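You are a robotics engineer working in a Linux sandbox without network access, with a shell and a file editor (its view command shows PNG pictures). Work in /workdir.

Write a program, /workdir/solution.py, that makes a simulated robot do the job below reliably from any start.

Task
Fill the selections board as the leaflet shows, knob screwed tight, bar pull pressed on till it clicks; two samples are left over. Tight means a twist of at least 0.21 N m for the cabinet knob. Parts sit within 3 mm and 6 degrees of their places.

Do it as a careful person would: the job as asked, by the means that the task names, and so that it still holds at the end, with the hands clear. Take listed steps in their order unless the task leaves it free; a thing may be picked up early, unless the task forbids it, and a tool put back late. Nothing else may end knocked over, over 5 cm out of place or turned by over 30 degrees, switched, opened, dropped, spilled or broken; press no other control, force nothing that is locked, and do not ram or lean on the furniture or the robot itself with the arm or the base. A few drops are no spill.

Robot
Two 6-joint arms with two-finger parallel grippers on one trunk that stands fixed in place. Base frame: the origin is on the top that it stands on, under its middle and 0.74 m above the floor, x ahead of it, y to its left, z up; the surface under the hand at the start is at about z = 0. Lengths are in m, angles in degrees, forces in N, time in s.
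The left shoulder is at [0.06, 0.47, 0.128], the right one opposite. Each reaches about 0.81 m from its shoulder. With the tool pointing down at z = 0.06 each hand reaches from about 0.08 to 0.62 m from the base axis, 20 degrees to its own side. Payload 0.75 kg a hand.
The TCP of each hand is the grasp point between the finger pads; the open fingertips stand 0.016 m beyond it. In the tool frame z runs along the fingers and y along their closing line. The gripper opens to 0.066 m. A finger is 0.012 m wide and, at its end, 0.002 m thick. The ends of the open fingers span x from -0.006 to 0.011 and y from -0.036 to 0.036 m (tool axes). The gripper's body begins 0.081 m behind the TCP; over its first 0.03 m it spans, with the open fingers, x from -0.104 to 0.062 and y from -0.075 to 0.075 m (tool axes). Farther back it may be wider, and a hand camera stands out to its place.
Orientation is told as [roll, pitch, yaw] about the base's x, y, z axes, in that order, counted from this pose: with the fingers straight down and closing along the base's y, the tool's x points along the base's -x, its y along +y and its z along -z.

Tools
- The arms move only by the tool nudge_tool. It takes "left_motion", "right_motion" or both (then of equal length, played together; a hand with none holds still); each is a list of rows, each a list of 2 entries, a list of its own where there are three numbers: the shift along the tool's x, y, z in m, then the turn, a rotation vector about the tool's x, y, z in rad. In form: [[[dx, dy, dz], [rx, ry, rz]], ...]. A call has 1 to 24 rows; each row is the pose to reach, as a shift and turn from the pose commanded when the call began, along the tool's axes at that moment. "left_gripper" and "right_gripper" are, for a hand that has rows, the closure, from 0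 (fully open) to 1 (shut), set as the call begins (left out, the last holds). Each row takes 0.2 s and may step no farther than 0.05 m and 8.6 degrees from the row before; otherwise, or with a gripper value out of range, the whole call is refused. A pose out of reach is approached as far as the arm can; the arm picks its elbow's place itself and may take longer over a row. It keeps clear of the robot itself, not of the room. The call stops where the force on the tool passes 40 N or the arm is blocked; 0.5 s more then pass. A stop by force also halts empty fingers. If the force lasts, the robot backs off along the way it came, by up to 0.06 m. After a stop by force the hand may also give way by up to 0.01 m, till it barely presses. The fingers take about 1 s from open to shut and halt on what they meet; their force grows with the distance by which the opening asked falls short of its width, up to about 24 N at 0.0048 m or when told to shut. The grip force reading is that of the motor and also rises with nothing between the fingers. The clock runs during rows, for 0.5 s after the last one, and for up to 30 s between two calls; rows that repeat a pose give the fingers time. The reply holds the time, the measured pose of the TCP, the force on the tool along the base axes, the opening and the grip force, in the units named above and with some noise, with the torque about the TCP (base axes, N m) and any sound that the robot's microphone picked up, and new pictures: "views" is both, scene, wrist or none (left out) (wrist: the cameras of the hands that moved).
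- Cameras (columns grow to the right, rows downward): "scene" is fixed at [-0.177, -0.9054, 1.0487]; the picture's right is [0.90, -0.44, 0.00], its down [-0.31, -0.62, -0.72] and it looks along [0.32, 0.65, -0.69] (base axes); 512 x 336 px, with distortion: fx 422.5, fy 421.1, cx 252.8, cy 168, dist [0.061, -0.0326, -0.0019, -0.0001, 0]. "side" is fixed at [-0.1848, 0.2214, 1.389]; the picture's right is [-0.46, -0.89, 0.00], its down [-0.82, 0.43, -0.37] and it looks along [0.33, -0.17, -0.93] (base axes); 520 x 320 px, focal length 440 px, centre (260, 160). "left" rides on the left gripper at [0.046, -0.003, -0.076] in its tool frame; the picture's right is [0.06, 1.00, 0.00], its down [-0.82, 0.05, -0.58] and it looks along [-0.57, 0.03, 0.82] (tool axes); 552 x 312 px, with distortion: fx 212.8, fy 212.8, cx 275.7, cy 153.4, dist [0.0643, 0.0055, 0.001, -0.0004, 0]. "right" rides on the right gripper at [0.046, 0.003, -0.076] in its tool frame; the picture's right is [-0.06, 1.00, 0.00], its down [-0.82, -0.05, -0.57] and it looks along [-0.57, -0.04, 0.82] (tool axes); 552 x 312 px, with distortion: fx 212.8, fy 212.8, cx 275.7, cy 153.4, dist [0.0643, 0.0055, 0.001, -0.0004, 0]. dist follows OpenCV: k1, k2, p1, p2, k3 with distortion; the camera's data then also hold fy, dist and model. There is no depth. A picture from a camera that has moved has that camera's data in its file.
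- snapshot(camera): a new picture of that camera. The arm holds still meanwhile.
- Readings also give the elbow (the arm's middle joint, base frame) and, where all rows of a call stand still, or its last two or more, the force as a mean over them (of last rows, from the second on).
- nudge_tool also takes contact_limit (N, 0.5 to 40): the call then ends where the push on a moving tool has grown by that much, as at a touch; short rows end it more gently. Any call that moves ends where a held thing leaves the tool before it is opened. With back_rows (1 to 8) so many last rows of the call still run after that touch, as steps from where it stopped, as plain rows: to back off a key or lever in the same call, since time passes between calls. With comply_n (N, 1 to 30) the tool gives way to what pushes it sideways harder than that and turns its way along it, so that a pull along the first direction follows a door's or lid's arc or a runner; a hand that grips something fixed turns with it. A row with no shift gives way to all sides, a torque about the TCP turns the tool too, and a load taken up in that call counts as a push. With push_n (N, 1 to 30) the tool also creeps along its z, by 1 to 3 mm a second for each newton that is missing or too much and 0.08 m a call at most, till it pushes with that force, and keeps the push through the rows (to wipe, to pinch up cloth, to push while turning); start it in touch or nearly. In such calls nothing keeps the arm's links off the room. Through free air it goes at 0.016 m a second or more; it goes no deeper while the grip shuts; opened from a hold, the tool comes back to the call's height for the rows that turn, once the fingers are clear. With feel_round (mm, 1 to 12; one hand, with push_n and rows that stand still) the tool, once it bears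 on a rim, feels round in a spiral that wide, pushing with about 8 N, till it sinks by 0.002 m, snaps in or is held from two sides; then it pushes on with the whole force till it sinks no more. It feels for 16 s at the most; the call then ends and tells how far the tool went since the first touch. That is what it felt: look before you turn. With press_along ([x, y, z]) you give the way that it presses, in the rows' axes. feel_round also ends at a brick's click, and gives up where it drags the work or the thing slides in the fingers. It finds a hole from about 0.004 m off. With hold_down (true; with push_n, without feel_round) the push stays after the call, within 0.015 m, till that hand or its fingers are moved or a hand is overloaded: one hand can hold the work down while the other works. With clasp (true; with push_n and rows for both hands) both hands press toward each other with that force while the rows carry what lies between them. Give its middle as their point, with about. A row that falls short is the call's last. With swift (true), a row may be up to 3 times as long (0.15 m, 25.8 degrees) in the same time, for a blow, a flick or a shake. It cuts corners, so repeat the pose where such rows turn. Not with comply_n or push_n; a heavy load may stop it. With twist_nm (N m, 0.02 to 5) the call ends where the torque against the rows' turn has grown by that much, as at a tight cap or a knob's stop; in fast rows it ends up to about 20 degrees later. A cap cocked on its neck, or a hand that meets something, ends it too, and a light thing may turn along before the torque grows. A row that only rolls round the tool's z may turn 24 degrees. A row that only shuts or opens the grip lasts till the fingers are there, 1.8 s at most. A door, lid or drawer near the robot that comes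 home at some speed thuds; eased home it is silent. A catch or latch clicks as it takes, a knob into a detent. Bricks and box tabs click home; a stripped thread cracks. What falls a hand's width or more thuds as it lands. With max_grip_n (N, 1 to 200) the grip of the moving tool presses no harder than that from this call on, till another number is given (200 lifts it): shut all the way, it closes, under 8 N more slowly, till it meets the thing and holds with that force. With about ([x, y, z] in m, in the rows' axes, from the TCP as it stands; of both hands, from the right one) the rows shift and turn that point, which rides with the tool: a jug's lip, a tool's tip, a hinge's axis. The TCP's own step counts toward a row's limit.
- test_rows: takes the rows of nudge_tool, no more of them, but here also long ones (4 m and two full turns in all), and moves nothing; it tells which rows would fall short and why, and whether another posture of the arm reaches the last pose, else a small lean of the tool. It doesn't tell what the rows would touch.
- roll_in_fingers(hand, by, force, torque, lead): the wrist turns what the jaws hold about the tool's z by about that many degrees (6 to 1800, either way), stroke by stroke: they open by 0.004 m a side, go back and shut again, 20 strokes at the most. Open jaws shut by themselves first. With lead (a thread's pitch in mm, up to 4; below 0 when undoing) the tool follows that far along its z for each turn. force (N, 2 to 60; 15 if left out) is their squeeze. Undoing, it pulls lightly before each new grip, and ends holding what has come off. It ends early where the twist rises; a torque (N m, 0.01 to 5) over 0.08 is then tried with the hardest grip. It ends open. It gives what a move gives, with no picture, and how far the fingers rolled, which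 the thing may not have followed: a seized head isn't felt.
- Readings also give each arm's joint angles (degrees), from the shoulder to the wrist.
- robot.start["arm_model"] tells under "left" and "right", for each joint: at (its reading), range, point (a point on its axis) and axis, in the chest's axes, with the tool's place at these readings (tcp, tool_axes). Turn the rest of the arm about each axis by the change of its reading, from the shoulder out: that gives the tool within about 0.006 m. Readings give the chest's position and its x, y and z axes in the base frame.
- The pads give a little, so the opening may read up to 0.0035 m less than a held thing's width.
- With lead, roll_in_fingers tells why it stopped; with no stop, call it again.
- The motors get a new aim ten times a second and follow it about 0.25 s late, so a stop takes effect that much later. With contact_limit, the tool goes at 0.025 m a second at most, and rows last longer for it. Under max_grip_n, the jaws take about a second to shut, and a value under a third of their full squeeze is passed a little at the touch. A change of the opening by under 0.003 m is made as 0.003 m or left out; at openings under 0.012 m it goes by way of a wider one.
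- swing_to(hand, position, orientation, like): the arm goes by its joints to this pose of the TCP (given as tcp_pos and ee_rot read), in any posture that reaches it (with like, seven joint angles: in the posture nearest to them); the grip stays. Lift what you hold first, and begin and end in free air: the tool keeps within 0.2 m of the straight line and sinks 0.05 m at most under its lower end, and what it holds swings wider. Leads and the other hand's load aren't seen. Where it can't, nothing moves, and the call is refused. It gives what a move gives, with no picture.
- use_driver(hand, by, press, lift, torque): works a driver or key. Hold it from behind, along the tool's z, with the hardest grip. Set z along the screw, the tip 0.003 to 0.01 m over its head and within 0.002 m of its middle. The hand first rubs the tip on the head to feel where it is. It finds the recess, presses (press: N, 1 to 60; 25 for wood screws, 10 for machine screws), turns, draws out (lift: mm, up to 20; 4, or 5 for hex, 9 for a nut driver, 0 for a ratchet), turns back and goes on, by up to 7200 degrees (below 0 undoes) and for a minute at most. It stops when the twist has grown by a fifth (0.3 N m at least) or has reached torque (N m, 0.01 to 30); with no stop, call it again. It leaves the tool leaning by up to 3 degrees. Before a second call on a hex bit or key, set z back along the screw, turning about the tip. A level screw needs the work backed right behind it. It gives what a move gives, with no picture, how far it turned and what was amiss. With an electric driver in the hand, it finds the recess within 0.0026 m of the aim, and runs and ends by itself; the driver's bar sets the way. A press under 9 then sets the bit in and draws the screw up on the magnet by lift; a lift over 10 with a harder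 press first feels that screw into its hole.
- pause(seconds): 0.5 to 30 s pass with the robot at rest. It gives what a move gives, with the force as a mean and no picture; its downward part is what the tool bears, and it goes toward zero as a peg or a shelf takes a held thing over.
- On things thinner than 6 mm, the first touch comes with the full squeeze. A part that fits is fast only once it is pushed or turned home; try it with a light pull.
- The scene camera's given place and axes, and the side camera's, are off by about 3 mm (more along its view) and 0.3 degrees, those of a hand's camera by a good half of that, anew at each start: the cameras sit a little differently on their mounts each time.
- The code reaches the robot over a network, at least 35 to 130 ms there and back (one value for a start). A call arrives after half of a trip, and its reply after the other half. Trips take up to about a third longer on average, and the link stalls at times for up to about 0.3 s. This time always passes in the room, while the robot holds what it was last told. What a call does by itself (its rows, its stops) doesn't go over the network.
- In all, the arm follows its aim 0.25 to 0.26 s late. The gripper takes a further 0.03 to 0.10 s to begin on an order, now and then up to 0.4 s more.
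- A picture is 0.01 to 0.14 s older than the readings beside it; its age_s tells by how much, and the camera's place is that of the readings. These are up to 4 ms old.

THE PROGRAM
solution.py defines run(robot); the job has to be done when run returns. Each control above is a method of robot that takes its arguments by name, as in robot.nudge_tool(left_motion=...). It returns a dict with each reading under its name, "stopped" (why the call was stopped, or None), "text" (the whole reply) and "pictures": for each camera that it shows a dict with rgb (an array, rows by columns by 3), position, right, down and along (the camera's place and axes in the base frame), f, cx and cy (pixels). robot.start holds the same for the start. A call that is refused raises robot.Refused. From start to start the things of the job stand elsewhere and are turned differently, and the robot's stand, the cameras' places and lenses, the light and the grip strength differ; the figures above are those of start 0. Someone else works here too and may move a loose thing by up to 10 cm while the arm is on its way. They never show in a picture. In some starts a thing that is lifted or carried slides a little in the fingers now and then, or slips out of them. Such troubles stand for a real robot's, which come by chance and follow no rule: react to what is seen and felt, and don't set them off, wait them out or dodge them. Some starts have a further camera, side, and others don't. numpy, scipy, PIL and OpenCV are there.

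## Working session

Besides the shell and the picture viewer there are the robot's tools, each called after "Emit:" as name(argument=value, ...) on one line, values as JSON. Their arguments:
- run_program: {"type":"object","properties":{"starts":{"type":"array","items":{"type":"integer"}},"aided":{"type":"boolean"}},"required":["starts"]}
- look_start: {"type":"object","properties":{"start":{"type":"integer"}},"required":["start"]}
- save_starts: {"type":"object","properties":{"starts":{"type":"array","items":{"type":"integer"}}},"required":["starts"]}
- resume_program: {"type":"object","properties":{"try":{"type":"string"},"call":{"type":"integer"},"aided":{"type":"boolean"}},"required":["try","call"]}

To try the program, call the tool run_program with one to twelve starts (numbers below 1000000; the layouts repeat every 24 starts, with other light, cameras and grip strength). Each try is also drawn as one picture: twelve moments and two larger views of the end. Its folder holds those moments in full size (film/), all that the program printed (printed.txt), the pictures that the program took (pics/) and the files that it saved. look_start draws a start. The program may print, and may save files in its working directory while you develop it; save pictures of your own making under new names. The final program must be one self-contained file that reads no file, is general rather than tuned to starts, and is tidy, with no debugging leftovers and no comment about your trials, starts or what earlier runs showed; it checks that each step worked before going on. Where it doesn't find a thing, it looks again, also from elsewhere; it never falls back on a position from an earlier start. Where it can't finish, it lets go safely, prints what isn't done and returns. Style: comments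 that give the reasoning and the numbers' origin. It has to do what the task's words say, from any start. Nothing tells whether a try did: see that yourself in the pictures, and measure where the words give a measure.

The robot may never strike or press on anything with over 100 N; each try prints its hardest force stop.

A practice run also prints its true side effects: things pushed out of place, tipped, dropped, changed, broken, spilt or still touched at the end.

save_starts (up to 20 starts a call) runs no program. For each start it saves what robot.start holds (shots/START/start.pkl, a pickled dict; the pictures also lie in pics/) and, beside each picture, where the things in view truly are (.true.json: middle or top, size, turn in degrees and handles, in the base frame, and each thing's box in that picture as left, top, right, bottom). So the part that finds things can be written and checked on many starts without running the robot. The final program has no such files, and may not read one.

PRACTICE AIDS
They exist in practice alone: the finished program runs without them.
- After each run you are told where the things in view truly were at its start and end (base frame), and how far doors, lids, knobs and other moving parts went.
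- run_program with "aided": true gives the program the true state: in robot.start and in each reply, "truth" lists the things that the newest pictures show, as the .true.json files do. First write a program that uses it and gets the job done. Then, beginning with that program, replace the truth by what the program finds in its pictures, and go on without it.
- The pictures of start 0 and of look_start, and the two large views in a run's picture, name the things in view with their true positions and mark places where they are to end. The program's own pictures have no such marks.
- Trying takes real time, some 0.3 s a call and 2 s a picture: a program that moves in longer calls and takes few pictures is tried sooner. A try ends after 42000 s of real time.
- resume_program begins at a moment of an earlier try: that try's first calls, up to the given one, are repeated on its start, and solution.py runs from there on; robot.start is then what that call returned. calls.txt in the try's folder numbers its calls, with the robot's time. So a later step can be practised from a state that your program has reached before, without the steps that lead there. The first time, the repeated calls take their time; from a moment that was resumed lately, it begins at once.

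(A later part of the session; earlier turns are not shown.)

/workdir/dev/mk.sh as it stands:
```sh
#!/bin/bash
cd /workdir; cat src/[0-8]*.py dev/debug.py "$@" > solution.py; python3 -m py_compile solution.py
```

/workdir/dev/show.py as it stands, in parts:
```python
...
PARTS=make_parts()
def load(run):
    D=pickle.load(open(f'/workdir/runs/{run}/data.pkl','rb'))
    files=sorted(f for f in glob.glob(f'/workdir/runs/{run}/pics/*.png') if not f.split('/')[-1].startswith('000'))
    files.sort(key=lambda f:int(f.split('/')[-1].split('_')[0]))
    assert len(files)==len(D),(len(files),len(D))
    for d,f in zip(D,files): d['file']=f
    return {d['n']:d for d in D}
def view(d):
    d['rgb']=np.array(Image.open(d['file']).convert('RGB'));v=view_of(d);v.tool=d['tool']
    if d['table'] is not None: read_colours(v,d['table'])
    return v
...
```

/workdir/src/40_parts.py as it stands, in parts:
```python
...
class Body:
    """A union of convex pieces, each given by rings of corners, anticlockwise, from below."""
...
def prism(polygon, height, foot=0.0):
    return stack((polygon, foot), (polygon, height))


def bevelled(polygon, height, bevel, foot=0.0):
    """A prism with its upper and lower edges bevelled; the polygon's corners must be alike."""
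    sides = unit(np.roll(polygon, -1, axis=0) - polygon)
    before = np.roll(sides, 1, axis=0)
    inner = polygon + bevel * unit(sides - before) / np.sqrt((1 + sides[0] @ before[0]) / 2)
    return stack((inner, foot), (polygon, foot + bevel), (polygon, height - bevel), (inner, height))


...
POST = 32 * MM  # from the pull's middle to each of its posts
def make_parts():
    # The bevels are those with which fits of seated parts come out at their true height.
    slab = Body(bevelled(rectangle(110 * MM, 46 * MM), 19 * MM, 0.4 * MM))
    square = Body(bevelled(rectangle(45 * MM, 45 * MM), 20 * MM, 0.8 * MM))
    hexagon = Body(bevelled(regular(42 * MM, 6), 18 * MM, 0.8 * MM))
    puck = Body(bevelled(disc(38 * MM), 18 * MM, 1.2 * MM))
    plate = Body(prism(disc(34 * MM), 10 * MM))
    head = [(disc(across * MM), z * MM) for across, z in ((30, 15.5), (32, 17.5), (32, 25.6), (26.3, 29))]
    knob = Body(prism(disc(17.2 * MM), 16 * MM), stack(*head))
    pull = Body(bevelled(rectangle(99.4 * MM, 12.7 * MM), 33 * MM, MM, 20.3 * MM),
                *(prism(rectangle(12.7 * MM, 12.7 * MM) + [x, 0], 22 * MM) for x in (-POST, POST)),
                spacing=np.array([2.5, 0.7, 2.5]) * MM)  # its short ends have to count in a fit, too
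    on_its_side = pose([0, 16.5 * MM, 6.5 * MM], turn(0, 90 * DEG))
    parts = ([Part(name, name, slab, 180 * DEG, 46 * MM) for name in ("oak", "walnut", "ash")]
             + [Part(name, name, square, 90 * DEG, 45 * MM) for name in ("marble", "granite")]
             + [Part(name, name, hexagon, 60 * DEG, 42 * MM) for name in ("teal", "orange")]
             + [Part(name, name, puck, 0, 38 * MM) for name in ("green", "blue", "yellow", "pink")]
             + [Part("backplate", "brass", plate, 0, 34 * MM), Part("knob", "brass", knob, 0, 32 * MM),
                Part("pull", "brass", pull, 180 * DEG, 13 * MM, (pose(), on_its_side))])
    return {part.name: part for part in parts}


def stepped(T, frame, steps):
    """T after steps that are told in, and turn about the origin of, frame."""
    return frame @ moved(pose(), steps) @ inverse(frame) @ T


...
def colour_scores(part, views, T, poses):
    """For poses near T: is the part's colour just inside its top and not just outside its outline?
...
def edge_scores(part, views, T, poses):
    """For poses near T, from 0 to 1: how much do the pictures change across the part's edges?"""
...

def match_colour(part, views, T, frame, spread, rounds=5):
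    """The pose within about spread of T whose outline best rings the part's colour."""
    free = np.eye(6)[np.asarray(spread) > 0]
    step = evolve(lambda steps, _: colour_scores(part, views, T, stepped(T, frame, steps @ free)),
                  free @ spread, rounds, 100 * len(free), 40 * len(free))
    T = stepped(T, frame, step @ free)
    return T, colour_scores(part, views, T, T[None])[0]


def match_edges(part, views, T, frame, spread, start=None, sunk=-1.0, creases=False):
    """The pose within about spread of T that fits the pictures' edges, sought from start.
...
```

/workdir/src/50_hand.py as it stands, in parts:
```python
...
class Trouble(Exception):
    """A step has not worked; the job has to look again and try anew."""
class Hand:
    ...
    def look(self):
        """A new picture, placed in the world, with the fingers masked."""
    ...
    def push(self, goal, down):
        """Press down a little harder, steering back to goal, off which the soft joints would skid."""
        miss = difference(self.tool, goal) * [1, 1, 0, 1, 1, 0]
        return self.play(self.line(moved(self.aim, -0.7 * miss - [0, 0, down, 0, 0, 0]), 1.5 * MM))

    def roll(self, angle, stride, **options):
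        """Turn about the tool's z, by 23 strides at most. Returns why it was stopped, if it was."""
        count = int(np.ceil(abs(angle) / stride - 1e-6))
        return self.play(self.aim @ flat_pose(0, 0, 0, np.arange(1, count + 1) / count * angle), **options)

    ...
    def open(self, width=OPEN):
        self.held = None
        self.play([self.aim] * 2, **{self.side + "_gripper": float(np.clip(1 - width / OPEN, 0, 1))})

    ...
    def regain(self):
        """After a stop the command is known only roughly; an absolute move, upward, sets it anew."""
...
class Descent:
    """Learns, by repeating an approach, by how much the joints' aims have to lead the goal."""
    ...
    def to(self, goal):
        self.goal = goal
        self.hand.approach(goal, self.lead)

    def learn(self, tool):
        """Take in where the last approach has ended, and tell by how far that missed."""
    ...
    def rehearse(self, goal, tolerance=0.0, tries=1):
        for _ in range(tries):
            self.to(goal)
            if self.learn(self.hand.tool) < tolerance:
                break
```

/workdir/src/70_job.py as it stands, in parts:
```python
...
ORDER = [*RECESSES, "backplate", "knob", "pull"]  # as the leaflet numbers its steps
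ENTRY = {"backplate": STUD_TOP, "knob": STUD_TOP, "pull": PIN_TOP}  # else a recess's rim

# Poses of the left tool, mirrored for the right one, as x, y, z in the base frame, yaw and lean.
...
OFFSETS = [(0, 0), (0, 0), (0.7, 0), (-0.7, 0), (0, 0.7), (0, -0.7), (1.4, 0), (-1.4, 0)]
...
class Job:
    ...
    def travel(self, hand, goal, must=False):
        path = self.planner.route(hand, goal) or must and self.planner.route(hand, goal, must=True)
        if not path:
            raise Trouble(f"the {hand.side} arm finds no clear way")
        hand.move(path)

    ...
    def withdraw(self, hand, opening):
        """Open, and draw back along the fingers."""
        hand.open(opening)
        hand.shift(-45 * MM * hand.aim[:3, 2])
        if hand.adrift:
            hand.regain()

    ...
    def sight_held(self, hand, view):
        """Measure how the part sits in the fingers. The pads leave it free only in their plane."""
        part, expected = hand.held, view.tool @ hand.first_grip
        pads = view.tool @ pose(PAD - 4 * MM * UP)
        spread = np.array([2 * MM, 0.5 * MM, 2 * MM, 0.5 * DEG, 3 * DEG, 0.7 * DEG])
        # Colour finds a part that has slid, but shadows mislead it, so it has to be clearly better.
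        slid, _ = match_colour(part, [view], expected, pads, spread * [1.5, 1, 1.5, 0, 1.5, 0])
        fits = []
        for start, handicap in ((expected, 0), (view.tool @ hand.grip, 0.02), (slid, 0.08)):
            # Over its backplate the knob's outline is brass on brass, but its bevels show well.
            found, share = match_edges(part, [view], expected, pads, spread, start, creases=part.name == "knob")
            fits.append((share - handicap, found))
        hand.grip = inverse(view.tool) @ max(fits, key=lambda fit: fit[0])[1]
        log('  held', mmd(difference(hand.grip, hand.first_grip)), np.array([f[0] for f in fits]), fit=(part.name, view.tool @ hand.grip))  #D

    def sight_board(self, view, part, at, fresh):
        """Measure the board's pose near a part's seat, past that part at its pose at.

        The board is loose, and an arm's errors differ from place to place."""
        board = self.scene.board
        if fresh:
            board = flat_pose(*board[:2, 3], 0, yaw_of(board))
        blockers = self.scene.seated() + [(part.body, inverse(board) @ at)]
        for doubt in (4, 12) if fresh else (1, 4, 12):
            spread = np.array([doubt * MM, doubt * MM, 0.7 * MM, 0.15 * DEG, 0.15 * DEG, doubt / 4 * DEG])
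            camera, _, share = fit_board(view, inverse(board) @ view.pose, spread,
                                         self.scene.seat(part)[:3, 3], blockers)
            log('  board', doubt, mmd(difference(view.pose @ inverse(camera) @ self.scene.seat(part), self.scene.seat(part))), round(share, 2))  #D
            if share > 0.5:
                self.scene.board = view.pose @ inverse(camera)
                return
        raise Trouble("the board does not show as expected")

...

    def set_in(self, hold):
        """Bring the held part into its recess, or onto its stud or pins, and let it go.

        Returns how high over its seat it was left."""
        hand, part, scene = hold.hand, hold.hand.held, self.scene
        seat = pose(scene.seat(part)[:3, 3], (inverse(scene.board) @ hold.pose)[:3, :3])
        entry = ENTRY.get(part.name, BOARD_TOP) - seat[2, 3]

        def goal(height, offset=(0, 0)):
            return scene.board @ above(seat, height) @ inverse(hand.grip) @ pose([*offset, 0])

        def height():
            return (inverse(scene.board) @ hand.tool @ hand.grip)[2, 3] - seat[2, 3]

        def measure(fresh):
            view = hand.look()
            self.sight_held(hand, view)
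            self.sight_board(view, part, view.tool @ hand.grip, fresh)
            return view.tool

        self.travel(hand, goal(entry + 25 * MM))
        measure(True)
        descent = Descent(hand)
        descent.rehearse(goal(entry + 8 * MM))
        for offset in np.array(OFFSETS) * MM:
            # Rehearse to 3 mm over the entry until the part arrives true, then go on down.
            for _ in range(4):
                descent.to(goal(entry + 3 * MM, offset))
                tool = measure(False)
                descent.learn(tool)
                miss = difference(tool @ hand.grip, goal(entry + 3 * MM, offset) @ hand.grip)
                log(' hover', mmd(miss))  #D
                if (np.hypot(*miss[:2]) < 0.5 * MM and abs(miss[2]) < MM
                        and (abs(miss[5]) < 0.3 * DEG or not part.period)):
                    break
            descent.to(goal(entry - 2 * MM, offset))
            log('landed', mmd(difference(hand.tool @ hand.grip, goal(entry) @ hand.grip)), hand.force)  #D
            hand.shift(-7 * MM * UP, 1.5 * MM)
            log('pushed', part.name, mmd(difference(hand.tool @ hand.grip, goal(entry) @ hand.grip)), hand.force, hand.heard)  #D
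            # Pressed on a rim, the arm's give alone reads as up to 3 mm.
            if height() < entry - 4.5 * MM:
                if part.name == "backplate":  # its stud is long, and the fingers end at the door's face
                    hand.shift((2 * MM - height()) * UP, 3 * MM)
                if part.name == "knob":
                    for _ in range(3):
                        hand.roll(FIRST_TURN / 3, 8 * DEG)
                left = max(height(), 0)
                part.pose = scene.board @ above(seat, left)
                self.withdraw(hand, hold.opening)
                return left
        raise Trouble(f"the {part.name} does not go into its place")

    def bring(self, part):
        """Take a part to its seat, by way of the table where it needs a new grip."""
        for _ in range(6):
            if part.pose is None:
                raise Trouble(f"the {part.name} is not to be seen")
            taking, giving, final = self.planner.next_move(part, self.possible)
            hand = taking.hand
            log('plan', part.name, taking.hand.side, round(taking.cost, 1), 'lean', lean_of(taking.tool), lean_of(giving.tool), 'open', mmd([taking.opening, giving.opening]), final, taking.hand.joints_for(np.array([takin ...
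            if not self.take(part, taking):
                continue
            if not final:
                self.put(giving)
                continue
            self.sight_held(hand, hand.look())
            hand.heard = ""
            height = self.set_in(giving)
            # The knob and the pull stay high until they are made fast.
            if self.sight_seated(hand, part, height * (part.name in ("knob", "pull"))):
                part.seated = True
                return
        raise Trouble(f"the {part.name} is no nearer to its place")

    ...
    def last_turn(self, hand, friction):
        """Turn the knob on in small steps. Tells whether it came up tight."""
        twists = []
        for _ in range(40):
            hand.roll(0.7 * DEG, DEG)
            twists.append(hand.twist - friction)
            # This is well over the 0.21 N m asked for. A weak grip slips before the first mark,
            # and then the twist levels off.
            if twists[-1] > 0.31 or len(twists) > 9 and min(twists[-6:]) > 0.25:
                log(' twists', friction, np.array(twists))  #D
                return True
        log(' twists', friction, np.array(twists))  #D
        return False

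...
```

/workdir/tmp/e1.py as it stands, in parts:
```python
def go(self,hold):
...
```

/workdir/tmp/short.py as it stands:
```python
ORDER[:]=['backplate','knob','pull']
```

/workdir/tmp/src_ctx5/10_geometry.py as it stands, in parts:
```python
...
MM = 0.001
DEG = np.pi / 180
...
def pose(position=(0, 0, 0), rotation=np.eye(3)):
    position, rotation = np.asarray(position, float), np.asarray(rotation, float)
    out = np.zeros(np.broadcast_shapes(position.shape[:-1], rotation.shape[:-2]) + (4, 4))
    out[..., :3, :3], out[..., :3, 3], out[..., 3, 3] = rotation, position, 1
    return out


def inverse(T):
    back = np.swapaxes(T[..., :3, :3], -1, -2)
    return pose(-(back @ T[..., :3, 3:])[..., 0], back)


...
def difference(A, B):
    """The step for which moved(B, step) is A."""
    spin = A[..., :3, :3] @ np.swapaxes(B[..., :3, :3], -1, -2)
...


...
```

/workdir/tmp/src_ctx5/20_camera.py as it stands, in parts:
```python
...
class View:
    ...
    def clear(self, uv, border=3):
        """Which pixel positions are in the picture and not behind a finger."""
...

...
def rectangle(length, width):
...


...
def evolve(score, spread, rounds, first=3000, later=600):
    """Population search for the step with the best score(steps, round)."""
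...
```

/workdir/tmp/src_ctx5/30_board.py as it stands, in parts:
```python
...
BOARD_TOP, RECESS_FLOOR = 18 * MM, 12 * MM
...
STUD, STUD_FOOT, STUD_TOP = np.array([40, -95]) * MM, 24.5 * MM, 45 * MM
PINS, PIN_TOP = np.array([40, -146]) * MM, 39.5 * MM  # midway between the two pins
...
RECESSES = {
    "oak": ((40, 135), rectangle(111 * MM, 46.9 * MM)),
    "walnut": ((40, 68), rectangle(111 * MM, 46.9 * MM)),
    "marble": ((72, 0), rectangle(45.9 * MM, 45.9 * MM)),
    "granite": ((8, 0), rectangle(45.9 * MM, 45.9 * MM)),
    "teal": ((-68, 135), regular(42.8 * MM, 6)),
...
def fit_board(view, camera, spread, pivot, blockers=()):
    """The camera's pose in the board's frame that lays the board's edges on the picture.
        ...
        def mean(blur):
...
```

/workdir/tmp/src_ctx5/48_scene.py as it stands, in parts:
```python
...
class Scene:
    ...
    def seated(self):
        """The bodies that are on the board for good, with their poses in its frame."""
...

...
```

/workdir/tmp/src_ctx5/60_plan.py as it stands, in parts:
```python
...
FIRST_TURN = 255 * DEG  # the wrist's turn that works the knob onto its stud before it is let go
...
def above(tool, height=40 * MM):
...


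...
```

```bash
cd /workdir && cp -r src tmp/src_ctx6 && python3 - <<'E'
import re
p='src/70_job.py';s=open(p).read()
s=s.replace('''ENTRY = {"backplate": STUD_TOP, "knob": STUD_TOP, "pull": PIN_TOP}  # else a recess's rim
''','''
# The height at which a part meets its recess, stud or pins, and how far below that it is in.
# Each depth lies between what the part sinks when it catches on top and when it goes in.
ENTRY = {"backplate": (STUD_TOP, 10 * MM), "knob": (STUD_TOP, 2.1 * MM), "pull": (PIN_TOP, 5.5 * MM),
         **dict.fromkeys(RECESSES, (BOARD_TOP, 4.5 * MM))}
''')
a=s.index('        # Colour finds a part that has slid');b=s.index('    def sight_board')
s=s[:a]+'''        # Over its backplate the knob's outline is brass on brass, but its bevels show well.
        creases = part.name == "knob"
        last = match_edges(part, [view], expected, pads, spread, view.tool @ hand.grip, creases=creases)
        # A wider search finds a part that has slid. Shadows can mislead it, so it has to do better.
        slid = search_edges(part, [view], last[0], pads, spread * [1.25, 0, 1.5, 0, 1.3, 0])
        slid = match_edges(part, [view], expected, pads, spread, slid, creases=creases)
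        merits = [edge_and_colour_scores(part, [view], T, T[None])[0] for T in (last[0], slid[0])]
        hand.grip = inverse(view.tool) @ (slid[0] if merits[1] > merits[0] + 0.02 else last[0])
        log('  held', mmd(difference(hand.grip, hand.first_grip)), np.array(merits), np.array([last[1], slid[1]]), fit=(part.name, view.tool @ hand.grip))  #D

'''+s[b:]
open(p,'w').write(s)
p='src/40_parts.py';s=open(p).read()
s=s.replace('''def match_colour(part''','''def edge_and_colour_scores(part, views, T, poses):
    return edge_scores(part, views, T, poses) + 0.3 * colour_scores(part, views, T, poses)


def search_edges(part, views, T, frame, spread):
    """The pose within about spread of T at which the part's edges and colour show best."""
    free = np.eye(6)[np.asarray(spread) > 0]
    step = evolve(lambda steps, _: edge_and_colour_scores(part, views, T, stepped(T, frame, steps @ free)),
                  free @ spread, 5, 1500, 300)
    return stepped(T, frame, step @ free)


def match_colour(part''')
s=s.replace('''    pull = Body(bevelled(rectangle(99.4 * MM, 12.7 * MM), 33 * MM, MM, 20.3 * MM),
                *(prism(rectangle(12.7 * MM, 12.7 * MM) + [x, 0], 22 * MM) for x in (-POST, POST)),''','''    pull = Body(bevelled(rectangle(100 * MM, 12.2 * MM), 33 * MM, 1.1 * MM, 20.2 * MM),
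                *(prism(rectangle(12.8 * MM, 12.8 * MM) + [x, 0], 22 * MM) for x in (-POST, POST)),''')
open(p,'w').write(s)
E
cat > tmp/h2.py <<'E'
exec(open('/workdir/dev/show.py').read().split("if __name__")[0])
def mmd(d): return np.r_[d[:3]*1000,d[3:]/DEG].round(1)
class H: pass
out=[]
def log(*a,**k): out.append((a[1],a[2],a[3]))
names=sys.argv[2:]
for run in sys.argv[1].split(','):
    D=load(run);last=None;h=H();old=[]
    def flush():
        if out:
            g=np.array([o[0] for o in out]);sh=np.array([o[1] for o in out]);o=np.array(old)
            print(run[4:],last,len(g),'mean',g.mean(0)[[0,2,4]].round(1),'sd',g.std(0)[[0,2,4]].round(1),'old',o.mean(0)[[0,2,4]].round(1),o.std(0)[[0,2,4]].round(1),'m',sh.max(1).mean().round(2),''.join(map(str,(sh[:,1]>sh[:,0]+.02)*1)))
            if '-v' in names:
                for (a,b,c),x in zip(out,old): print('    ',a[[0,2,4]],b,c,x[[0,2,4]])
        out.clear();old.clear()
    for n,d in D.items():
        if d['held']!=last:
            flush();h.first_grip=h.grip=d['first_grip']
        last=d['held']
        if last is None or (last not in names and 'all' not in names): continue
        h.held=PARTS[last];Job.sight_held(None,h,view(d))
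        old.append(mmd(difference(inverse(d['tool'])@d['fits'][0][1],d['first_grip'])))
    flush()
E
(python3 tmp/h2.py 021_start1,021_start17,020_start0,022_start12 all > tmp/o1.txt 2>&1 &); python3 tmp/h2.py 021_start2,021_start7,022_start2,022_start5,022_start9 all > tmp/o2.txt 2>&1; sleep 20; cat tmp/o1.txt tmp/o2.txt
```

```text
start1 oak 6 mean [0.4 1.2 4.6] sd [0.6 1.2 2.4] old [0.1 0.6 1.6] [0.5 0.8 1.6] m 1.0 010000
start1 walnut 6 mean [ 0.7 -1.   0.1] sd [0.  0.1 0. ] old [ 0.1 -0.2 -0. ] [0.4 0.2 0.1] m 0.87 100000
start1 marble 10 mean [-0.6 -0.6 -1.4] sd [0.6 2.  0.1] old [-0.8  0.6 -1.4] [0.6 2.  0.5] m 0.86 0000000000
start1 granite 6 mean [-1.1  1.3 -1.4] sd [0.4 1.6 0.4] old [-1.5  2.9 -1.5] [0.3 1.7 0.1] m 0.78 100000
start1 teal 6 mean [ 0.9 -2.8 -1.6] sd [0.4 0.3 0.7] old [ 0.  -0.7 -1. ] [0.5 0.5 1.2] m 0.97 000000
start1 orange 5 mean [-0.4  1.4 -1.6] sd [0.1 1.3 0.3] old [-0.8  2.7 -2.1] [0.1 1.3 0.3] m 0.95 00000
start1 green 4 mean [ 0.3 -1.9 -0.4] sd [0.1 0.3 0.2] old [-0.3 -0.  -1.6] [0.2 0.2 0.1] m 0.86 0000
start1 blue 3 mean [ 0.5 -2.4  0.3] sd [0.1 0.2 0.2] old [-0.2 -0.5 -1.1] [0.  0.1 0.1] m 0.84 000
start1 yellow 4 mean [-0.8 -1.6 -0.2] sd [0.3 1.1 0.3] old [-1.4  0.2 -1.1] [0.3 1.1 0.3] m 0.85 0000
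start1 backplate 6 mean [-0.8  0.6  0.3] sd [0.2 2.  0.1] old [-0.9  0.6  0.3] [0.1 2.  0.1] m 0.92 000010
start1 knob 6 mean [ 0.5 -1.6  0.7] sd [0.4 0.5 1. ] old [ 1.  -1.4  2.1] [0.4 0.8 0.6] m 0.84 000000
start1 pull 15 mean [ 1.9 -4.3  0.5] sd [0.3 0.3 0.6] old [-0.9 -0.6 -1.2] [0.3 0.4 0.6] m 0.87 100000000000000
start17 oak 5 mean [-0.  -1.3 -0.7] sd [0. 0. 0.] old [-0.2 -0.6 -0.9] [0. 0. 0.] m 0.98 00000
start17 walnut 4 mean [ 0.2 -0.6  0.3] sd [0.  0.  0.1] old [0.1 0.  0. ] [0.  0.  0.1] m 0.87 0000
start17 marble 3 mean [ 0.3  1.7 -0. ] sd [0.1 2.5 0.5] old [-0.1  3.1  0.2] [0.2 2.5 1.2] m 0.71 010
start17 granite 7 mean [-0.4 -1.1  1.3] sd [0.6 1.  1.7] old [-0.1 -0.4  0.9] [0.9 0.7 1.7] m 0.72 1000000
start17 teal 4 mean [ 0.5 -1.9  0.9] sd [0.  0.1 0. ] old [ 0.  -0.4  0. ] [0.  0.1 0.1] m 0.94 0000
start17 orange 6 mean [ 0.4 -2.  -0.6] sd [0.4 1.  1.2] old [-0.4 -0.4 -0.7] [0.5 0.9 1. ] m 0.98 000000
start17 green 17 mean [-0.8 -0.6 -1.4] sd [0.6 1.7 1.9] old [-0.6  0.2 -1.7] [0.6 1.6 1.9] m 0.86 00000000000000000
start17 blue 5 mean [ 0.  -1.7 -0.1] sd [0.1 0.1 0.1] old [-0.4  0.1 -1.1] [0.2 0.2 0.3] m 0.84 00000
start17 yellow 4 mean [ 0.7 -2.5 -0.3] sd [0.2 0.2 0.5] old [ 0.2 -1.  -0.9] [0.2 0.1 0.5] m 0.93 0000
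start17 backplate 6 mean [-0.5 -0.4 -0.5] sd [0.  0.1 0.1] old [-0.5 -0.4 -0.5] [0.  0.1 0.1] m 0.98 000000
start17 knob 4 mean [-0.  -0.2  0. ] sd [0.2 0.5 0.1] old [ 0.5 -0.2  1.4] [0.4 0.9 0. ] m 0.89 0000
start17 pull 16 mean [ 0.2 -3.4  1.6] sd [0.8 1.1 1.8] old [-0.2  0.4  0.7] [1.  1.  1.6] m 0.9 1000000000000100
start0 oak 6 mean [ 0.4 -1.8 -0.5] sd [0.2 0.1 0.1] old [-0.3 -0.9 -0.6] [0.2 0.1 0.2] m 1.01 000000
start0 walnut 6 mean [-1.  -2.4 -0.2] sd [0.1 0.  0.1] old [-0.3 -0.2  0.1] [0.6 0.5 0.2] m 0.91 100000
start0 marble 9 mean [ 0.1 -2.7  0.6] sd [0.4 0.4 3.2] old [ 0.  -0.2  0.3] [0.5 0.8 2.7] m 0.78 000001000
start0 granite 6 mean [ 0.1 -2.   0.6] sd [0.4 0.4 0.8] old [-0.2 -0.8 -0.9] [0.4 0.4 0.7] m 0.67 000000
start0 teal 6 mean [ 0.2 -1.2  1.1] sd [0.2 0.2 0.3] old [-0.3  0.1  0.6] [0.1 0.2 0.1] m 0.92 000000
start0 orange 6 mean [ 0.4 -2.9 -1.9] sd [0.1 0.3 0.1] old [ 0.  -1.7 -2.3] [0.2 0.3 0.6] m 0.92 000000
start0 green 6 mean [ 0.2 -1.8 -0.4] sd [0.1 0.2 0.1] old [-0.4  0.2 -1.4] [0.1 0.2 0.1] m 0.76 000000
start0 blue 6 mean [ 0.  -2.  -0.2] sd [0.1 0.1 0.1] old [-0.4 -0.2 -1.2] [0.4 0.3 0.8] m 0.8 000000
start0 yellow 4 mean [-0.3 -2.6 -0.3] sd [0.1 0.2 0.2] old [-0.8 -0.8 -1.3] [0.1 0.2 0.2] m 0.93 0000
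start0 backplate 6 mean [-0.4 -0.6  0. ] sd [0.1 0.1 0.1] old [-0.4 -0.6  0. ] [0.1 0.1 0.1] m 0.95 000000
start0 knob 4 mean [ 0.4 -1.4 -0.1] sd [0.3 0.2 0.4] old [ 0.9 -1.4  1.3] [0.4 0.5 0.4] m 0.85 0000
start0 pull 9 mean [ 0.3 -3.3  0.9] sd [0.6 0.3 0.2] old [-0.3  0.1 -0.5] [0.5 0.2 0.2] m 0.83 100000100
start12 backplate 12 mean [0.6 1.9 0.1] sd [0.4 1.9 0.8] old [ 0.1 -0.8  0.3] [0.2 0.4 0.6] m 0.85 000011000000
start12 knob 24 mean [0.9 2.1 2.4] sd [0.4 1.4 1.1] old [0.9 2.1 2.4] [0.4 1.4 1.1] m 0.85 000000000000000000000000
start12 knob 28 mean [-0.3 -1.3  0.3] sd [1.2 0.8 2.6] old [-0.3 -1.2  0.3] [1.2 0.8 2.5] m 0.85 0000000000000000000000000000
start12 knob 26 mean [0.2 0.2 1.1] sd [0.1 0.5 0.5] old [0.2 0.2 1.1] [0.1 0.5 0.5] m 0.84 00000000000000000000000000
start12 pull 14 mean [0.3 4.6 6.8] sd [1.3 1.9 2.5] old [3.1 3.2 5.4] [2.1 1.6 3. ] m 0.93 11011000000000
start2 oak 5 mean [-0.  -1.3 -0.5] sd [0.1 0.1 0.1] old [-0.2 -0.6 -0.8] [0.1 0.1 0.1] m 0.9 00000
start2 walnut 5 mean [ 0.4 -0.7  0.1] sd [0.1 0.1 0.1] old [ 0.3  0.  -0.3] [0.1 0.1 0.1] m 0.75 00000
start2 marble 6 mean [-0.1 -2.3 -0. ] sd [0.1 0.3 0.2] old [-0.7 -0.8 -0.9] [0.1 0.2 0.2] m 0.57 000000
start2 granite 6 mean [0.2 1.2 0.6] sd [0.5 1.3 0.9] old [-0.1  2.5  1.9] [0.5 1.2 1.6] m 0.62 010000
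start2 teal 5 mean [ 0.8 -3.5 -1.6] sd [0.8 0.7 0.6] old [-0.  -1.1 -1.4] [0.6 1.2 0.7] m 0.93 00100
start2 orange 5 mean [ 0.7 -2.8 -0.1] sd [0.5 0.6 1. ] old [ 0.4 -1.7 -0.4] [0.5 0.7 0.8] m 0.88 00000
start2 green 4 mean [ 1.  -3.1 -0.2] sd [0.2 0.4 0.3] old [ 0.4 -1.2 -1.5] [0.1 0.4 0.3] m 0.77 0000
start2 blue 6 mean [0.2 2.5 0.2] sd [0.2 2.  0.4] old [-0.1  1.4 -0.6] [0.3 1.7 0.5] m 0.74 010000
start2 yellow 6 mean [ 0.5 -3.7  0.5] sd [0.2 0.4 0.2] old [-0.2 -1.6 -0.7] [0.2 0.3 0.2] m 0.78 000000
start2 backplate 6 mean [-0.5 -0.7  0.1] sd [0.1 0.1 0.1] old [-0.5 -0.7  0.1] [0.1 0.1 0.1] m 0.87 000000
start2 knob 22 mean [ 0.4 -2.6 -0.7] sd [0.3 0.3 0.3] old [ 0.7 -1.9  0.7] [0.5 0.9 0.9] m 0.74 0000000000000000000000
start7 oak 6 mean [-0.1 -1.1 -0.2] sd [0. 0. 0.] old [-0.3 -0.4 -0.4] [0. 0. 0.] m 0.98 000000
start7 walnut 5 mean [-1.4 -1.   1.1] sd [0.4 0.9 1.8] old [-0.   0.5  1.3] [1.  1.1 1.9] m 0.91 10000
start7 marble 6 mean [-0.3 -2.6 -2.4] sd [0.  0.1 0.1] old [-0.6 -1.3 -2.5] [0.  0.1 0. ] m 0.77 000000
start7 granite 14 mean [-0.7 -1.6 -0.3] sd [0.2 0.2 0.6] old [-0.6 -0.4 -0.8] [0.7 0.6 1.3] m 0.67 00000000000000
start7 teal 18 mean [-0.2  0.3 -0.4] sd [0.6 1.5 0.9] old [-1.   2.4  0.3] [0.5 1.6 0.5] m 0.96 000000000100000000
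start7 orange 6 mean [ 0.3 -2.9  0.3] sd [0.3 0.6 0.4] old [-0.3 -1.6 -2.2] [0.5 0.7 1. ] m 0.95 000000
start7 green 6 mean [-0.9 -2.7  0. ] sd [0.1 0.1 0.1] old [-1.3 -0.9 -0.7] [0.2 0.2 0.4] m 0.89 100000
start7 blue 3 mean [-0.7 -2.1  0. ] sd [0.5 0.  0.1] old [-1.4 -0.1 -1.1] [0.4 0.  0.2] m 0.88 000
start7 yellow 5 mean [-0.2 -3.8 -0.4] sd [0.1 0.2 0.1] old [-0.8 -1.9 -1.5] [0.1 0.2 0.1] m 0.87 00000
start7 backplate 1 mean [-0.4 -0.4 -0.4] sd [0. 0. 0.] old [-0.4 -0.4 -0.4] [0. 0. 0.] m 0.93 0
start7 backplate 6 mean [-0.3 -0.5 -0.6] sd [0.  0.  0.1] old [-0.3 -0.5 -0.6] [0.  0.  0.1] m 1.0 000000
start7 knob 6 mean [ 0.  -2.4 -0.3] sd [0.1 0.4 0.2] old [ 0.4 -2.3  1. ] [0.4 0.9 0.1] m 0.87 000000
start7 pull 6 mean [ 0.9 -3.8  1.2] sd [0.  0.1 0.1] old [-0.7 -0.6 -1.1] [0.1 0.2 0.2] m 0.89 100000
start2 backplate 6 mean [ 0.3 -0.7  0.5] sd [0.1 0.1 0.1] old [ 0.3 -0.7  0.6] [0.1 0.1 0.1] m 0.87 000000
start2 knob 33 mean [1.4 0.7 4.7] sd [0.6 1.1 2.2] old [1.3 0.7 4.6] [0.6 1.1 2.1] m 0.73 000000000000000000000000000000000
start2 knob 30 mean [1.7 0.1 5.8] sd [0.7 0.5 3.4] old [1.7 0.1 5.8] [0.7 0.5 3.4] m 0.72 000000000000000000000000000000
start2 knob 28 mean [1.9 2.5 5. ] sd [0.5 1.  1.4] old [1.9 2.5 5. ] [0.5 1.  1.4] m 0.72 0100000000000000000000000000
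start2 knob 25 mean [ 1.1 -0.6  2. ] sd [0.3 0.2 0.8] old [ 1.1 -0.6  2.1] [0.3 0.2 0.8] m 0.75 0000000000000000000000000
start5 backplate 5 mean [-0.   0.1 -0.1] sd [0.1 0.1 0.2] old [-0.   0.1 -0.1] [0.1 0.1 0.2] m 0.93 00000
start5 knob 8 mean [-3.   1.7  1.3] sd [0.2 0.2 0.9] old [-2.8  1.3  0.9] [0.5 1.  1.7] m 0.84 10000000
start5 knob 30 mean [-3.  -4.  -2.6] sd [0.6 2.9 1.6] old [-2.8 -4.1 -1.9] [1.2 1.1 1.2] m 0.73 100000110000000001000100000001
start9 backplate 6 mean [-0.3  0.1 -0.4] sd [0.  0.1 0.1] old [-0.3  0.1 -0.3] [0.1 0.1 0.2] m 0.9 000000
start9 knob 10 mean [ 0.2 -0.5  1.3] sd [0.3 0.6 0.9] old [ 0.2 -0.5  1.3] [0.3 0.6 0.9] m 0.82 0000000000
start9 knob 2 mean [0.5 0.4 1. ] sd [0.1 1.2 0.6] old [0.5 0.4 1. ] [0.1 1.2 0.6] m 0.83 00
start9 knob 2 mean [-1.7  3.7  0.8] sd [1.3 3.9 0.8] old [-1.   1.2  0.6] [0.6 1.4 0.6] m 0.76 01
```

```bash
cd /workdir && python3 - <<'E'
p='src/70_job.py';s=open(p).read()
a=s.index('    def set_in(self');b=s.index('    def bring(self')
s=s[:a]+'''    def set_in(self, hold):
        """Bring the held part into its recess, or onto its stud or pins, and let it go.

        Returns how high over its seat it was left."""
        hand, part, scene = hold.hand, hold.hand.held, self.scene
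        seat = pose(scene.seat(part)[:3, 3], (inverse(scene.board) @ hold.pose)[:3, :3])
        entry, depth = ENTRY[part.name][0] - seat[2, 3], ENTRY[part.name][1]
        # With the backplate any lower, the fingertips would touch the door.
        lowest = 3 * MM if part.name == "backplate" else -2 * MM

        def goal(height, offset=(0, 0)):
            return scene.board @ above(seat, height) @ inverse(hand.grip) @ pose([*offset, 0])

        def height():
            return (inverse(scene.board) @ hand.tool @ hand.grip)[2, 3] - seat[2, 3]

        def measure(fresh):
            view = hand.look()
            self.sight_held(hand, view)
            self.sight_board(view, part, view.tool @ hand.grip, fresh)
            return view.tool

        self.travel(hand, goal(entry + 25 * MM))
        measure(True)
        descent = Descent(hand)
        descent.rehearse(goal(entry + 8 * MM))
        for offset in np.array(OFFSETS) * MM:
            # Rehearse to 3 mm over the entry until the part arrives true, then go on down.
            for _ in range(4):
                descent.to(goal(entry + 3 * MM, offset))
                tool = measure(False)
                descent.learn(tool)
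                miss = difference(tool @ hand.grip, goal(entry + 3 * MM, offset) @ hand.grip)
                log(' hover', mmd(miss))  #D
                if (np.hypot(*miss[:2]) < 0.5 * MM and abs(miss[2]) < MM
                        and (abs(miss[5]) < 0.3 * DEG or not part.period)):
                    break
            unloaded, aim = hand.force[2], goal(entry - 2 * MM, offset)
            descent.to(aim)
            log('landed', mmd(difference(hand.tool @ hand.grip, goal(entry) @ hand.grip)), hand.force, unloaded)  #D
            for _ in range(16):
                if hand.force[2] > unloaded + 8 or height() < lowest or hand.push(aim, 2 * MM):
                    break
            log('pushed', part.name, mmd(difference(hand.tool @ hand.grip, goal(entry) @ hand.grip)), hand.force, hand.heard)  #D
            view = hand.look()
            self.sight_held(hand, view)  # a part that has caught may have slid up in the fingers
            log_true(self, hand, view, part, scene.board @ above(seat, entry))  #D
            off = difference(hand.tool @ hand.grip, scene.board @ above(seat, entry))
            if off[2] < -depth and np.hypot(*off[:2]) < 3 * MM:
                if part.name == "knob":
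                    for _ in range(3):
                        hand.roll(FIRST_TURN / 3, 8 * DEG)
                left = max(height(), 0)
                part.pose = scene.board @ above(seat, left)
                self.withdraw(hand, hold.opening)
                return left
            # A fast lift swerves, and would drag the board if the part is in after all.
            for _ in range(12):
                if height() > entry + 2 * MM or hand.push(aim, -3 * MM):
                    break
            if hand.adrift:
                hand.regain()
        raise Trouble(f"the {part.name} does not go into its place")

'''+s[b:]
s=s.replace("if twists[-1] > 0.31 or len(twists) > 9","if np.mean(twists[-2:]) > 0.31 and len(twists) > 1 or len(twists) > 9")
open(p,'w').write(s)
E
cat >> dev/debug.py <<'E'
def log_true(job,hand,view,part,at):
    S=job.scene;b=S.board;T=view.tool@hand.grip
    cam,_,sh=fit_board(view,inverse(b)@view.pose,np.array([2*MM,2*MM,3*MM,.4*DEG,.4*DEG,.4*DEG]),S.seat(part)[:3,3],S.seated()+[(part.body,inverse(b)@T)])
    log('  kin',mmd(difference(T,at)),'seen',mmd(difference(cam@inverse(view.pose)@T,inverse(b)@at)),round(sh,2))
E
dev/mk.sh tmp/short.py
```

```text
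(no output)
```

Emit:
run_program(starts=[2,5,9,12], aided=true)

```text
start 2: the program ran to its end; ended at 929 s after 436 calls; force stops 0; side effects: none; picture: runs/024_start2/film.png
truly, at the start (base frame, m): oak flooring sample middle [0.518, 0.463, 0.01], turned -89.0 degrees; walnut flooring sample middle [0.344, 0.283, 0.01], turned -94.0 degrees; marble counter sample middle [0.229, 0.447, 0.01], turned -46.0 degrees; granite counter sample middle [0.218, 0.324, 0.01], turned -137.0 degrees; teal hexagon tile middle [0.109, -0.196, 0.009], turned 135.0 degrees; orange hexagon tile middle [0.316, -0.211, 0.009], turned 38.0 degrees; green paint puck middle [0.13, -0.298, 0.009], turned 146.0 degrees; blue paint puck middle [0.379, -0.332, 0.009], turned 71.0 degrees; yellow paint puck middle [0.574, -0.294, 0.009], turned 56.0 degrees; knob backplate middle [0.482, -0.439, 0.005], turned -18.0 degrees; cabinet knob middle [0.311, -0.33, 0.015], turned -19.0 degrees; bar pull middle [0.459, -0.25, 0.007], turned -71.0 degrees; ash flooring sample middle [0.36, 0.35, 0.01], turned -90.0 degrees; selections leaflet middle [0.56, 0.072, 0.133], turned -83.0 degrees; selections board middle [0.305, 0.04, 0.023], turned -90.0 degrees; pink paint puck middle [0.222, -0.26, 0.009], turned -90.0 degrees
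truly, at the end (base frame, m): oak flooring sample middle [0.518, 0.463, 0.01], turned -89.0 degrees; walnut flooring sample middle [0.344, 0.283, 0.01], turned -94.0 degrees; marble counter sample middle [0.229, 0.447, 0.01], turned -46.0 degrees; granite counter sample middle [0.218, 0.324, 0.01], turned -137.0 degrees; teal hexagon tile middle [0.109, -0.196, 0.009], turned 135.0 degrees; orange hexagon tile middle [0.316, -0.211, 0.009], turned 38.0 degrees; green paint puck middle [0.13, -0.298, 0.009], turned 146.0 degrees; blue paint puck middle [0.379, -0.332, 0.009], turned 71.0 degrees; yellow paint puck middle [0.574, -0.294, 0.009], turned 56.0 degrees; knob backplate middle [0.344, -0.057, 0.03], turned 73.0 degrees; cabinet knob middle [0.344, -0.056, 0.05], turned 96.0 degrees; bar pull middle [0.343, -0.107, 0.047], turned 90.0 degrees; ash flooring sample middle [0.36, 0.35, 0.01], turned -90.0 degrees; pink paint puck middle [0.222, -0.26, 0.009], turned -90.0 degrees; selections leaflet middle [0.56, 0.072, 0.133], turned -83.0 degrees
The board is filled.
calls 436 t 929.2

start 5: the program ran to its end; ended at 1048 s after 544 calls; force stops 0; side effects: none; picture: runs/024_start5/film.png
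truly, at the start (base frame, m): oak flooring sample middle [0.505, 0.291, 0.01], turned -93.0 degrees; walnut flooring sample middle [0.344, 0.219, 0.01], turned -92.0 degrees; marble counter sample middle [0.273, 0.384, 0.01], turned -71.0 degrees; granite counter sample middle [0.116, 0.219, 0.01], turned 14.0 degrees; teal hexagon tile middle [0.548, -0.295, 0.009], turned -79.0 degrees; orange hexagon tile middle [0.449, -0.263, 0.009], turned 92.0 degrees; green paint puck middle [0.053, -0.219, 0.009], turned 26.0 degrees; blue paint puck middle [0.039, -0.108, 0.009], turned 42.0 degrees; yellow paint puck middle [0.136, -0.118, 0.009], turned -98.0 degrees; knob backplate middle [0.316, -0.278, 0.005], turned 19.0 degrees; cabinet knob middle [0.314, -0.339, 0.015], turned 151.0 degrees; bar pull middle [0.23, -0.487, 0.007], turned 145.0 degrees; selections board middle [0.305, -0.01, 0.023], turned -90.0 degrees; ash flooring sample middle [0.36, 0.3, 0.01], turned -90.0 degrees; pink paint puck middle [0.222, -0.31, 0.009], turned -90.0 degrees; selections leaflet middle [0.61, -0.004, 0.133], turned -92.0 degrees
truly, at the end (base frame, m): oak flooring sample middle [0.505, 0.291, 0.01], turned -93.0 degrees; walnut flooring sample middle [0.344, 0.219, 0.01], turned -92.0 degrees; marble counter sample middle [0.273, 0.384, 0.01], turned -71.0 degrees; granite counter sample middle [0.116, 0.219, 0.01], turned 14.0 degrees; teal hexagon tile middle [0.548, -0.295, 0.009], turned -79.0 degrees; orange hexagon tile middle [0.449, -0.263, 0.009], turned 92.0 degrees; green paint puck middle [0.053, -0.219, 0.009], turned 26.0 degrees; blue paint puck middle [0.039, -0.108, 0.009], turned 42.0 degrees; yellow paint puck middle [0.136, -0.118, 0.009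], turned -98.0 degrees; knob backplate middle [0.344, -0.106, 0.03], turned 64.0 degrees; cabinet knob middle [0.344, -0.105, 0.05], turned -66.0 degrees; bar pull middle [0.344, -0.156, 0.047], turned 90.0 degrees; ash flooring sample middle [0.36, 0.3, 0.01], turned -90.0 degrees; pink paint puck middle [0.222, -0.31, 0.009], turned -90.0 degrees; porch column middle [0.428, 0.795, 0.024], turned -90.0 degrees
knob: the knob is not where it was
The board is filled.
calls 544 t 1048.2

start 9: the program ran to its end; ended at 951 s after 475 calls; force stops 0; side effects: none; picture: runs/024_start9/film.png
truly, at the start (base frame, m): oak flooring sample middle [0.369, 0.455, 0.01], turned 129.0 degrees; walnut flooring sample middle [0.333, 0.211, 0.01], turned -92.0 degrees; marble counter sample middle [0.061, 0.151, 0.01], turned -129.0 degrees; granite counter sample middle [0.195, 0.261, 0.01], turned -113.0 degrees; teal hexagon tile middle [0.397, -0.425, 0.009], turned -139.0 degrees; orange hexagon tile middle [0.196, -0.238, 0.009], turned -1.0 degrees; green paint puck middle [0.32, -0.371, 0.009], turned 51.0 degrees; blue paint puck middle [0.062, -0.338, 0.009], turned 66.0 degrees; yellow paint puck middle [0.407, 0.049, 0.009], turned -93.0 degrees; knob backplate middle [0.419, -0.309, 0.005], turned -159.0 degrees; cabinet knob middle [0.232, -0.46, 0.015], turned -30.0 degrees; bar pull middle [0.024, -0.219, 0.007], turned -142.0 degrees; ash flooring sample middle [0.31, 0.3, 0.01], turned -90.0 degrees; selections board middle [0.255, -0.01, 0.023], turned -90.0 degrees; selections leaflet middle [0.565, 0.032, 0.133], turned -93.0 degrees; pink paint puck middle [0.172, -0.31, 0.009], turned -90.0 degrees
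truly, at the end (base frame, m): oak flooring sample middle [0.369, 0.455, 0.01], turned 129.0 degrees; walnut flooring sample middle [0.333, 0.211, 0.01], turned -92.0 degrees; marble counter sample middle [0.061, 0.151, 0.01], turned -129.0 degrees; granite counter sample middle [0.195, 0.261, 0.01], turned -113.0 degrees; teal hexagon tile middle [0.397, -0.425, 0.009], turned -139.0 degrees; orange hexagon tile middle [0.196, -0.238, 0.009], turned -1.0 degrees; green paint puck middle [0.32, -0.371, 0.009], turned 51.0 degrees; blue paint puck middle [0.062, -0.338, 0.009], turned 66.0 degrees; yellow paint puck middle [0.407, 0.049, 0.009], turned -93.0 degrees; knob backplate middle [0.295, -0.105, 0.03], turned -74.0 degrees; cabinet knob middle [0.295, -0.105, 0.049], turned 76.0 degrees; bar pull middle [0.295, -0.156, 0.047], turned 90.0 degrees; ash flooring sample middle [0.31, 0.3, 0.01], turned -90.0 degrees; pink paint puck middle [0.172, -0.31, 0.009], turned -90.0 degrees
pull: the pull is not where it was
The board is filled.
calls 475 t 950.5

start 12: the program ran to its end; ended at 957 s after 500 calls; force stops 0; side effects: none; picture: runs/024_start12/film.png
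truly, at the start (base frame, m): oak flooring sample middle [0.494, 0.441, 0.01], turned -112.0 degrees; walnut flooring sample middle [0.432, 0.223, 0.01], turned 88.0 degrees; marble counter sample middle [0.289, 0.373, 0.01], turned 12.0 degrees; granite counter sample middle [0.1, 0.118, 0.01], turned -157.0 degrees; teal hexagon tile middle [0.368, -0.453, 0.009], turned -1.0 degrees; orange hexagon tile middle [0.102, -0.094, 0.009], turned -31.0 degrees; green paint puck middle [0.1, -0.208, 0.009], turned -146.0 degrees; blue paint puck middle [0.468, -0.106, 0.009], turned 151.0 degrees; yellow paint puck middle [0.411, -0.388, 0.009], turned -166.0 degrees; knob backplate middle [0.252, -0.424, 0.005], turned -18.0 degrees; cabinet knob middle [0.379, -0.324, 0.015], turned -18.0 degrees; bar pull middle [0.419, -0.249, 0.007], turned 75.0 degrees; selections board middle [0.305, -0.01, 0.023], turned -90.0 degrees; ash flooring sample middle [0.36, 0.3, 0.01], turned -90.0 degrees; pink paint puck middle [0.222, -0.31, 0.009], turned -90.0 degrees; selections leaflet middle [0.614, 0.007, 0.133], turned -92.0 degrees
truly, at the end (base frame, m): oak flooring sample middle [0.494, 0.441, 0.01], turned -112.0 degrees; walnut flooring sample middle [0.432, 0.223, 0.01], turned 88.0 degrees; marble counter sample middle [0.289, 0.373, 0.01], turned 12.0 degrees; granite counter sample middle [0.1, 0.118, 0.01], turned -157.0 degrees; teal hexagon tile middle [0.368, -0.453, 0.009], turned -1.0 degrees; orange hexagon tile middle [0.102, -0.094, 0.009], turned -31.0 degrees; green paint puck middle [0.1, -0.208, 0.009], turned -146.0 degrees; blue paint puck middle [0.468, -0.106, 0.009], turned 151.0 degrees; yellow paint puck middle [0.411, -0.388, 0.009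], turned -166.0 degrees; knob backplate middle [0.344, -0.106, 0.03], turned 52.0 degrees; cabinet knob middle [0.344, -0.106, 0.05], turned 126.0 degrees; bar pull middle [0.344, -0.157, 0.047], turned -90.0 degrees; ash flooring sample middle [0.36, 0.3, 0.01], turned -90.0 degrees; pink paint puck middle [0.222, -0.31, 0.009], turned -90.0 degrees; selections board middle [0.304, -0.01, 0.023], turned -90.0 degrees; porch column middle [0.428, 0.795, 0.024], turned -90.0 degrees
knob: the knob has slipped out of the fingers
The board is filled.
calls 500 t 956.6
```

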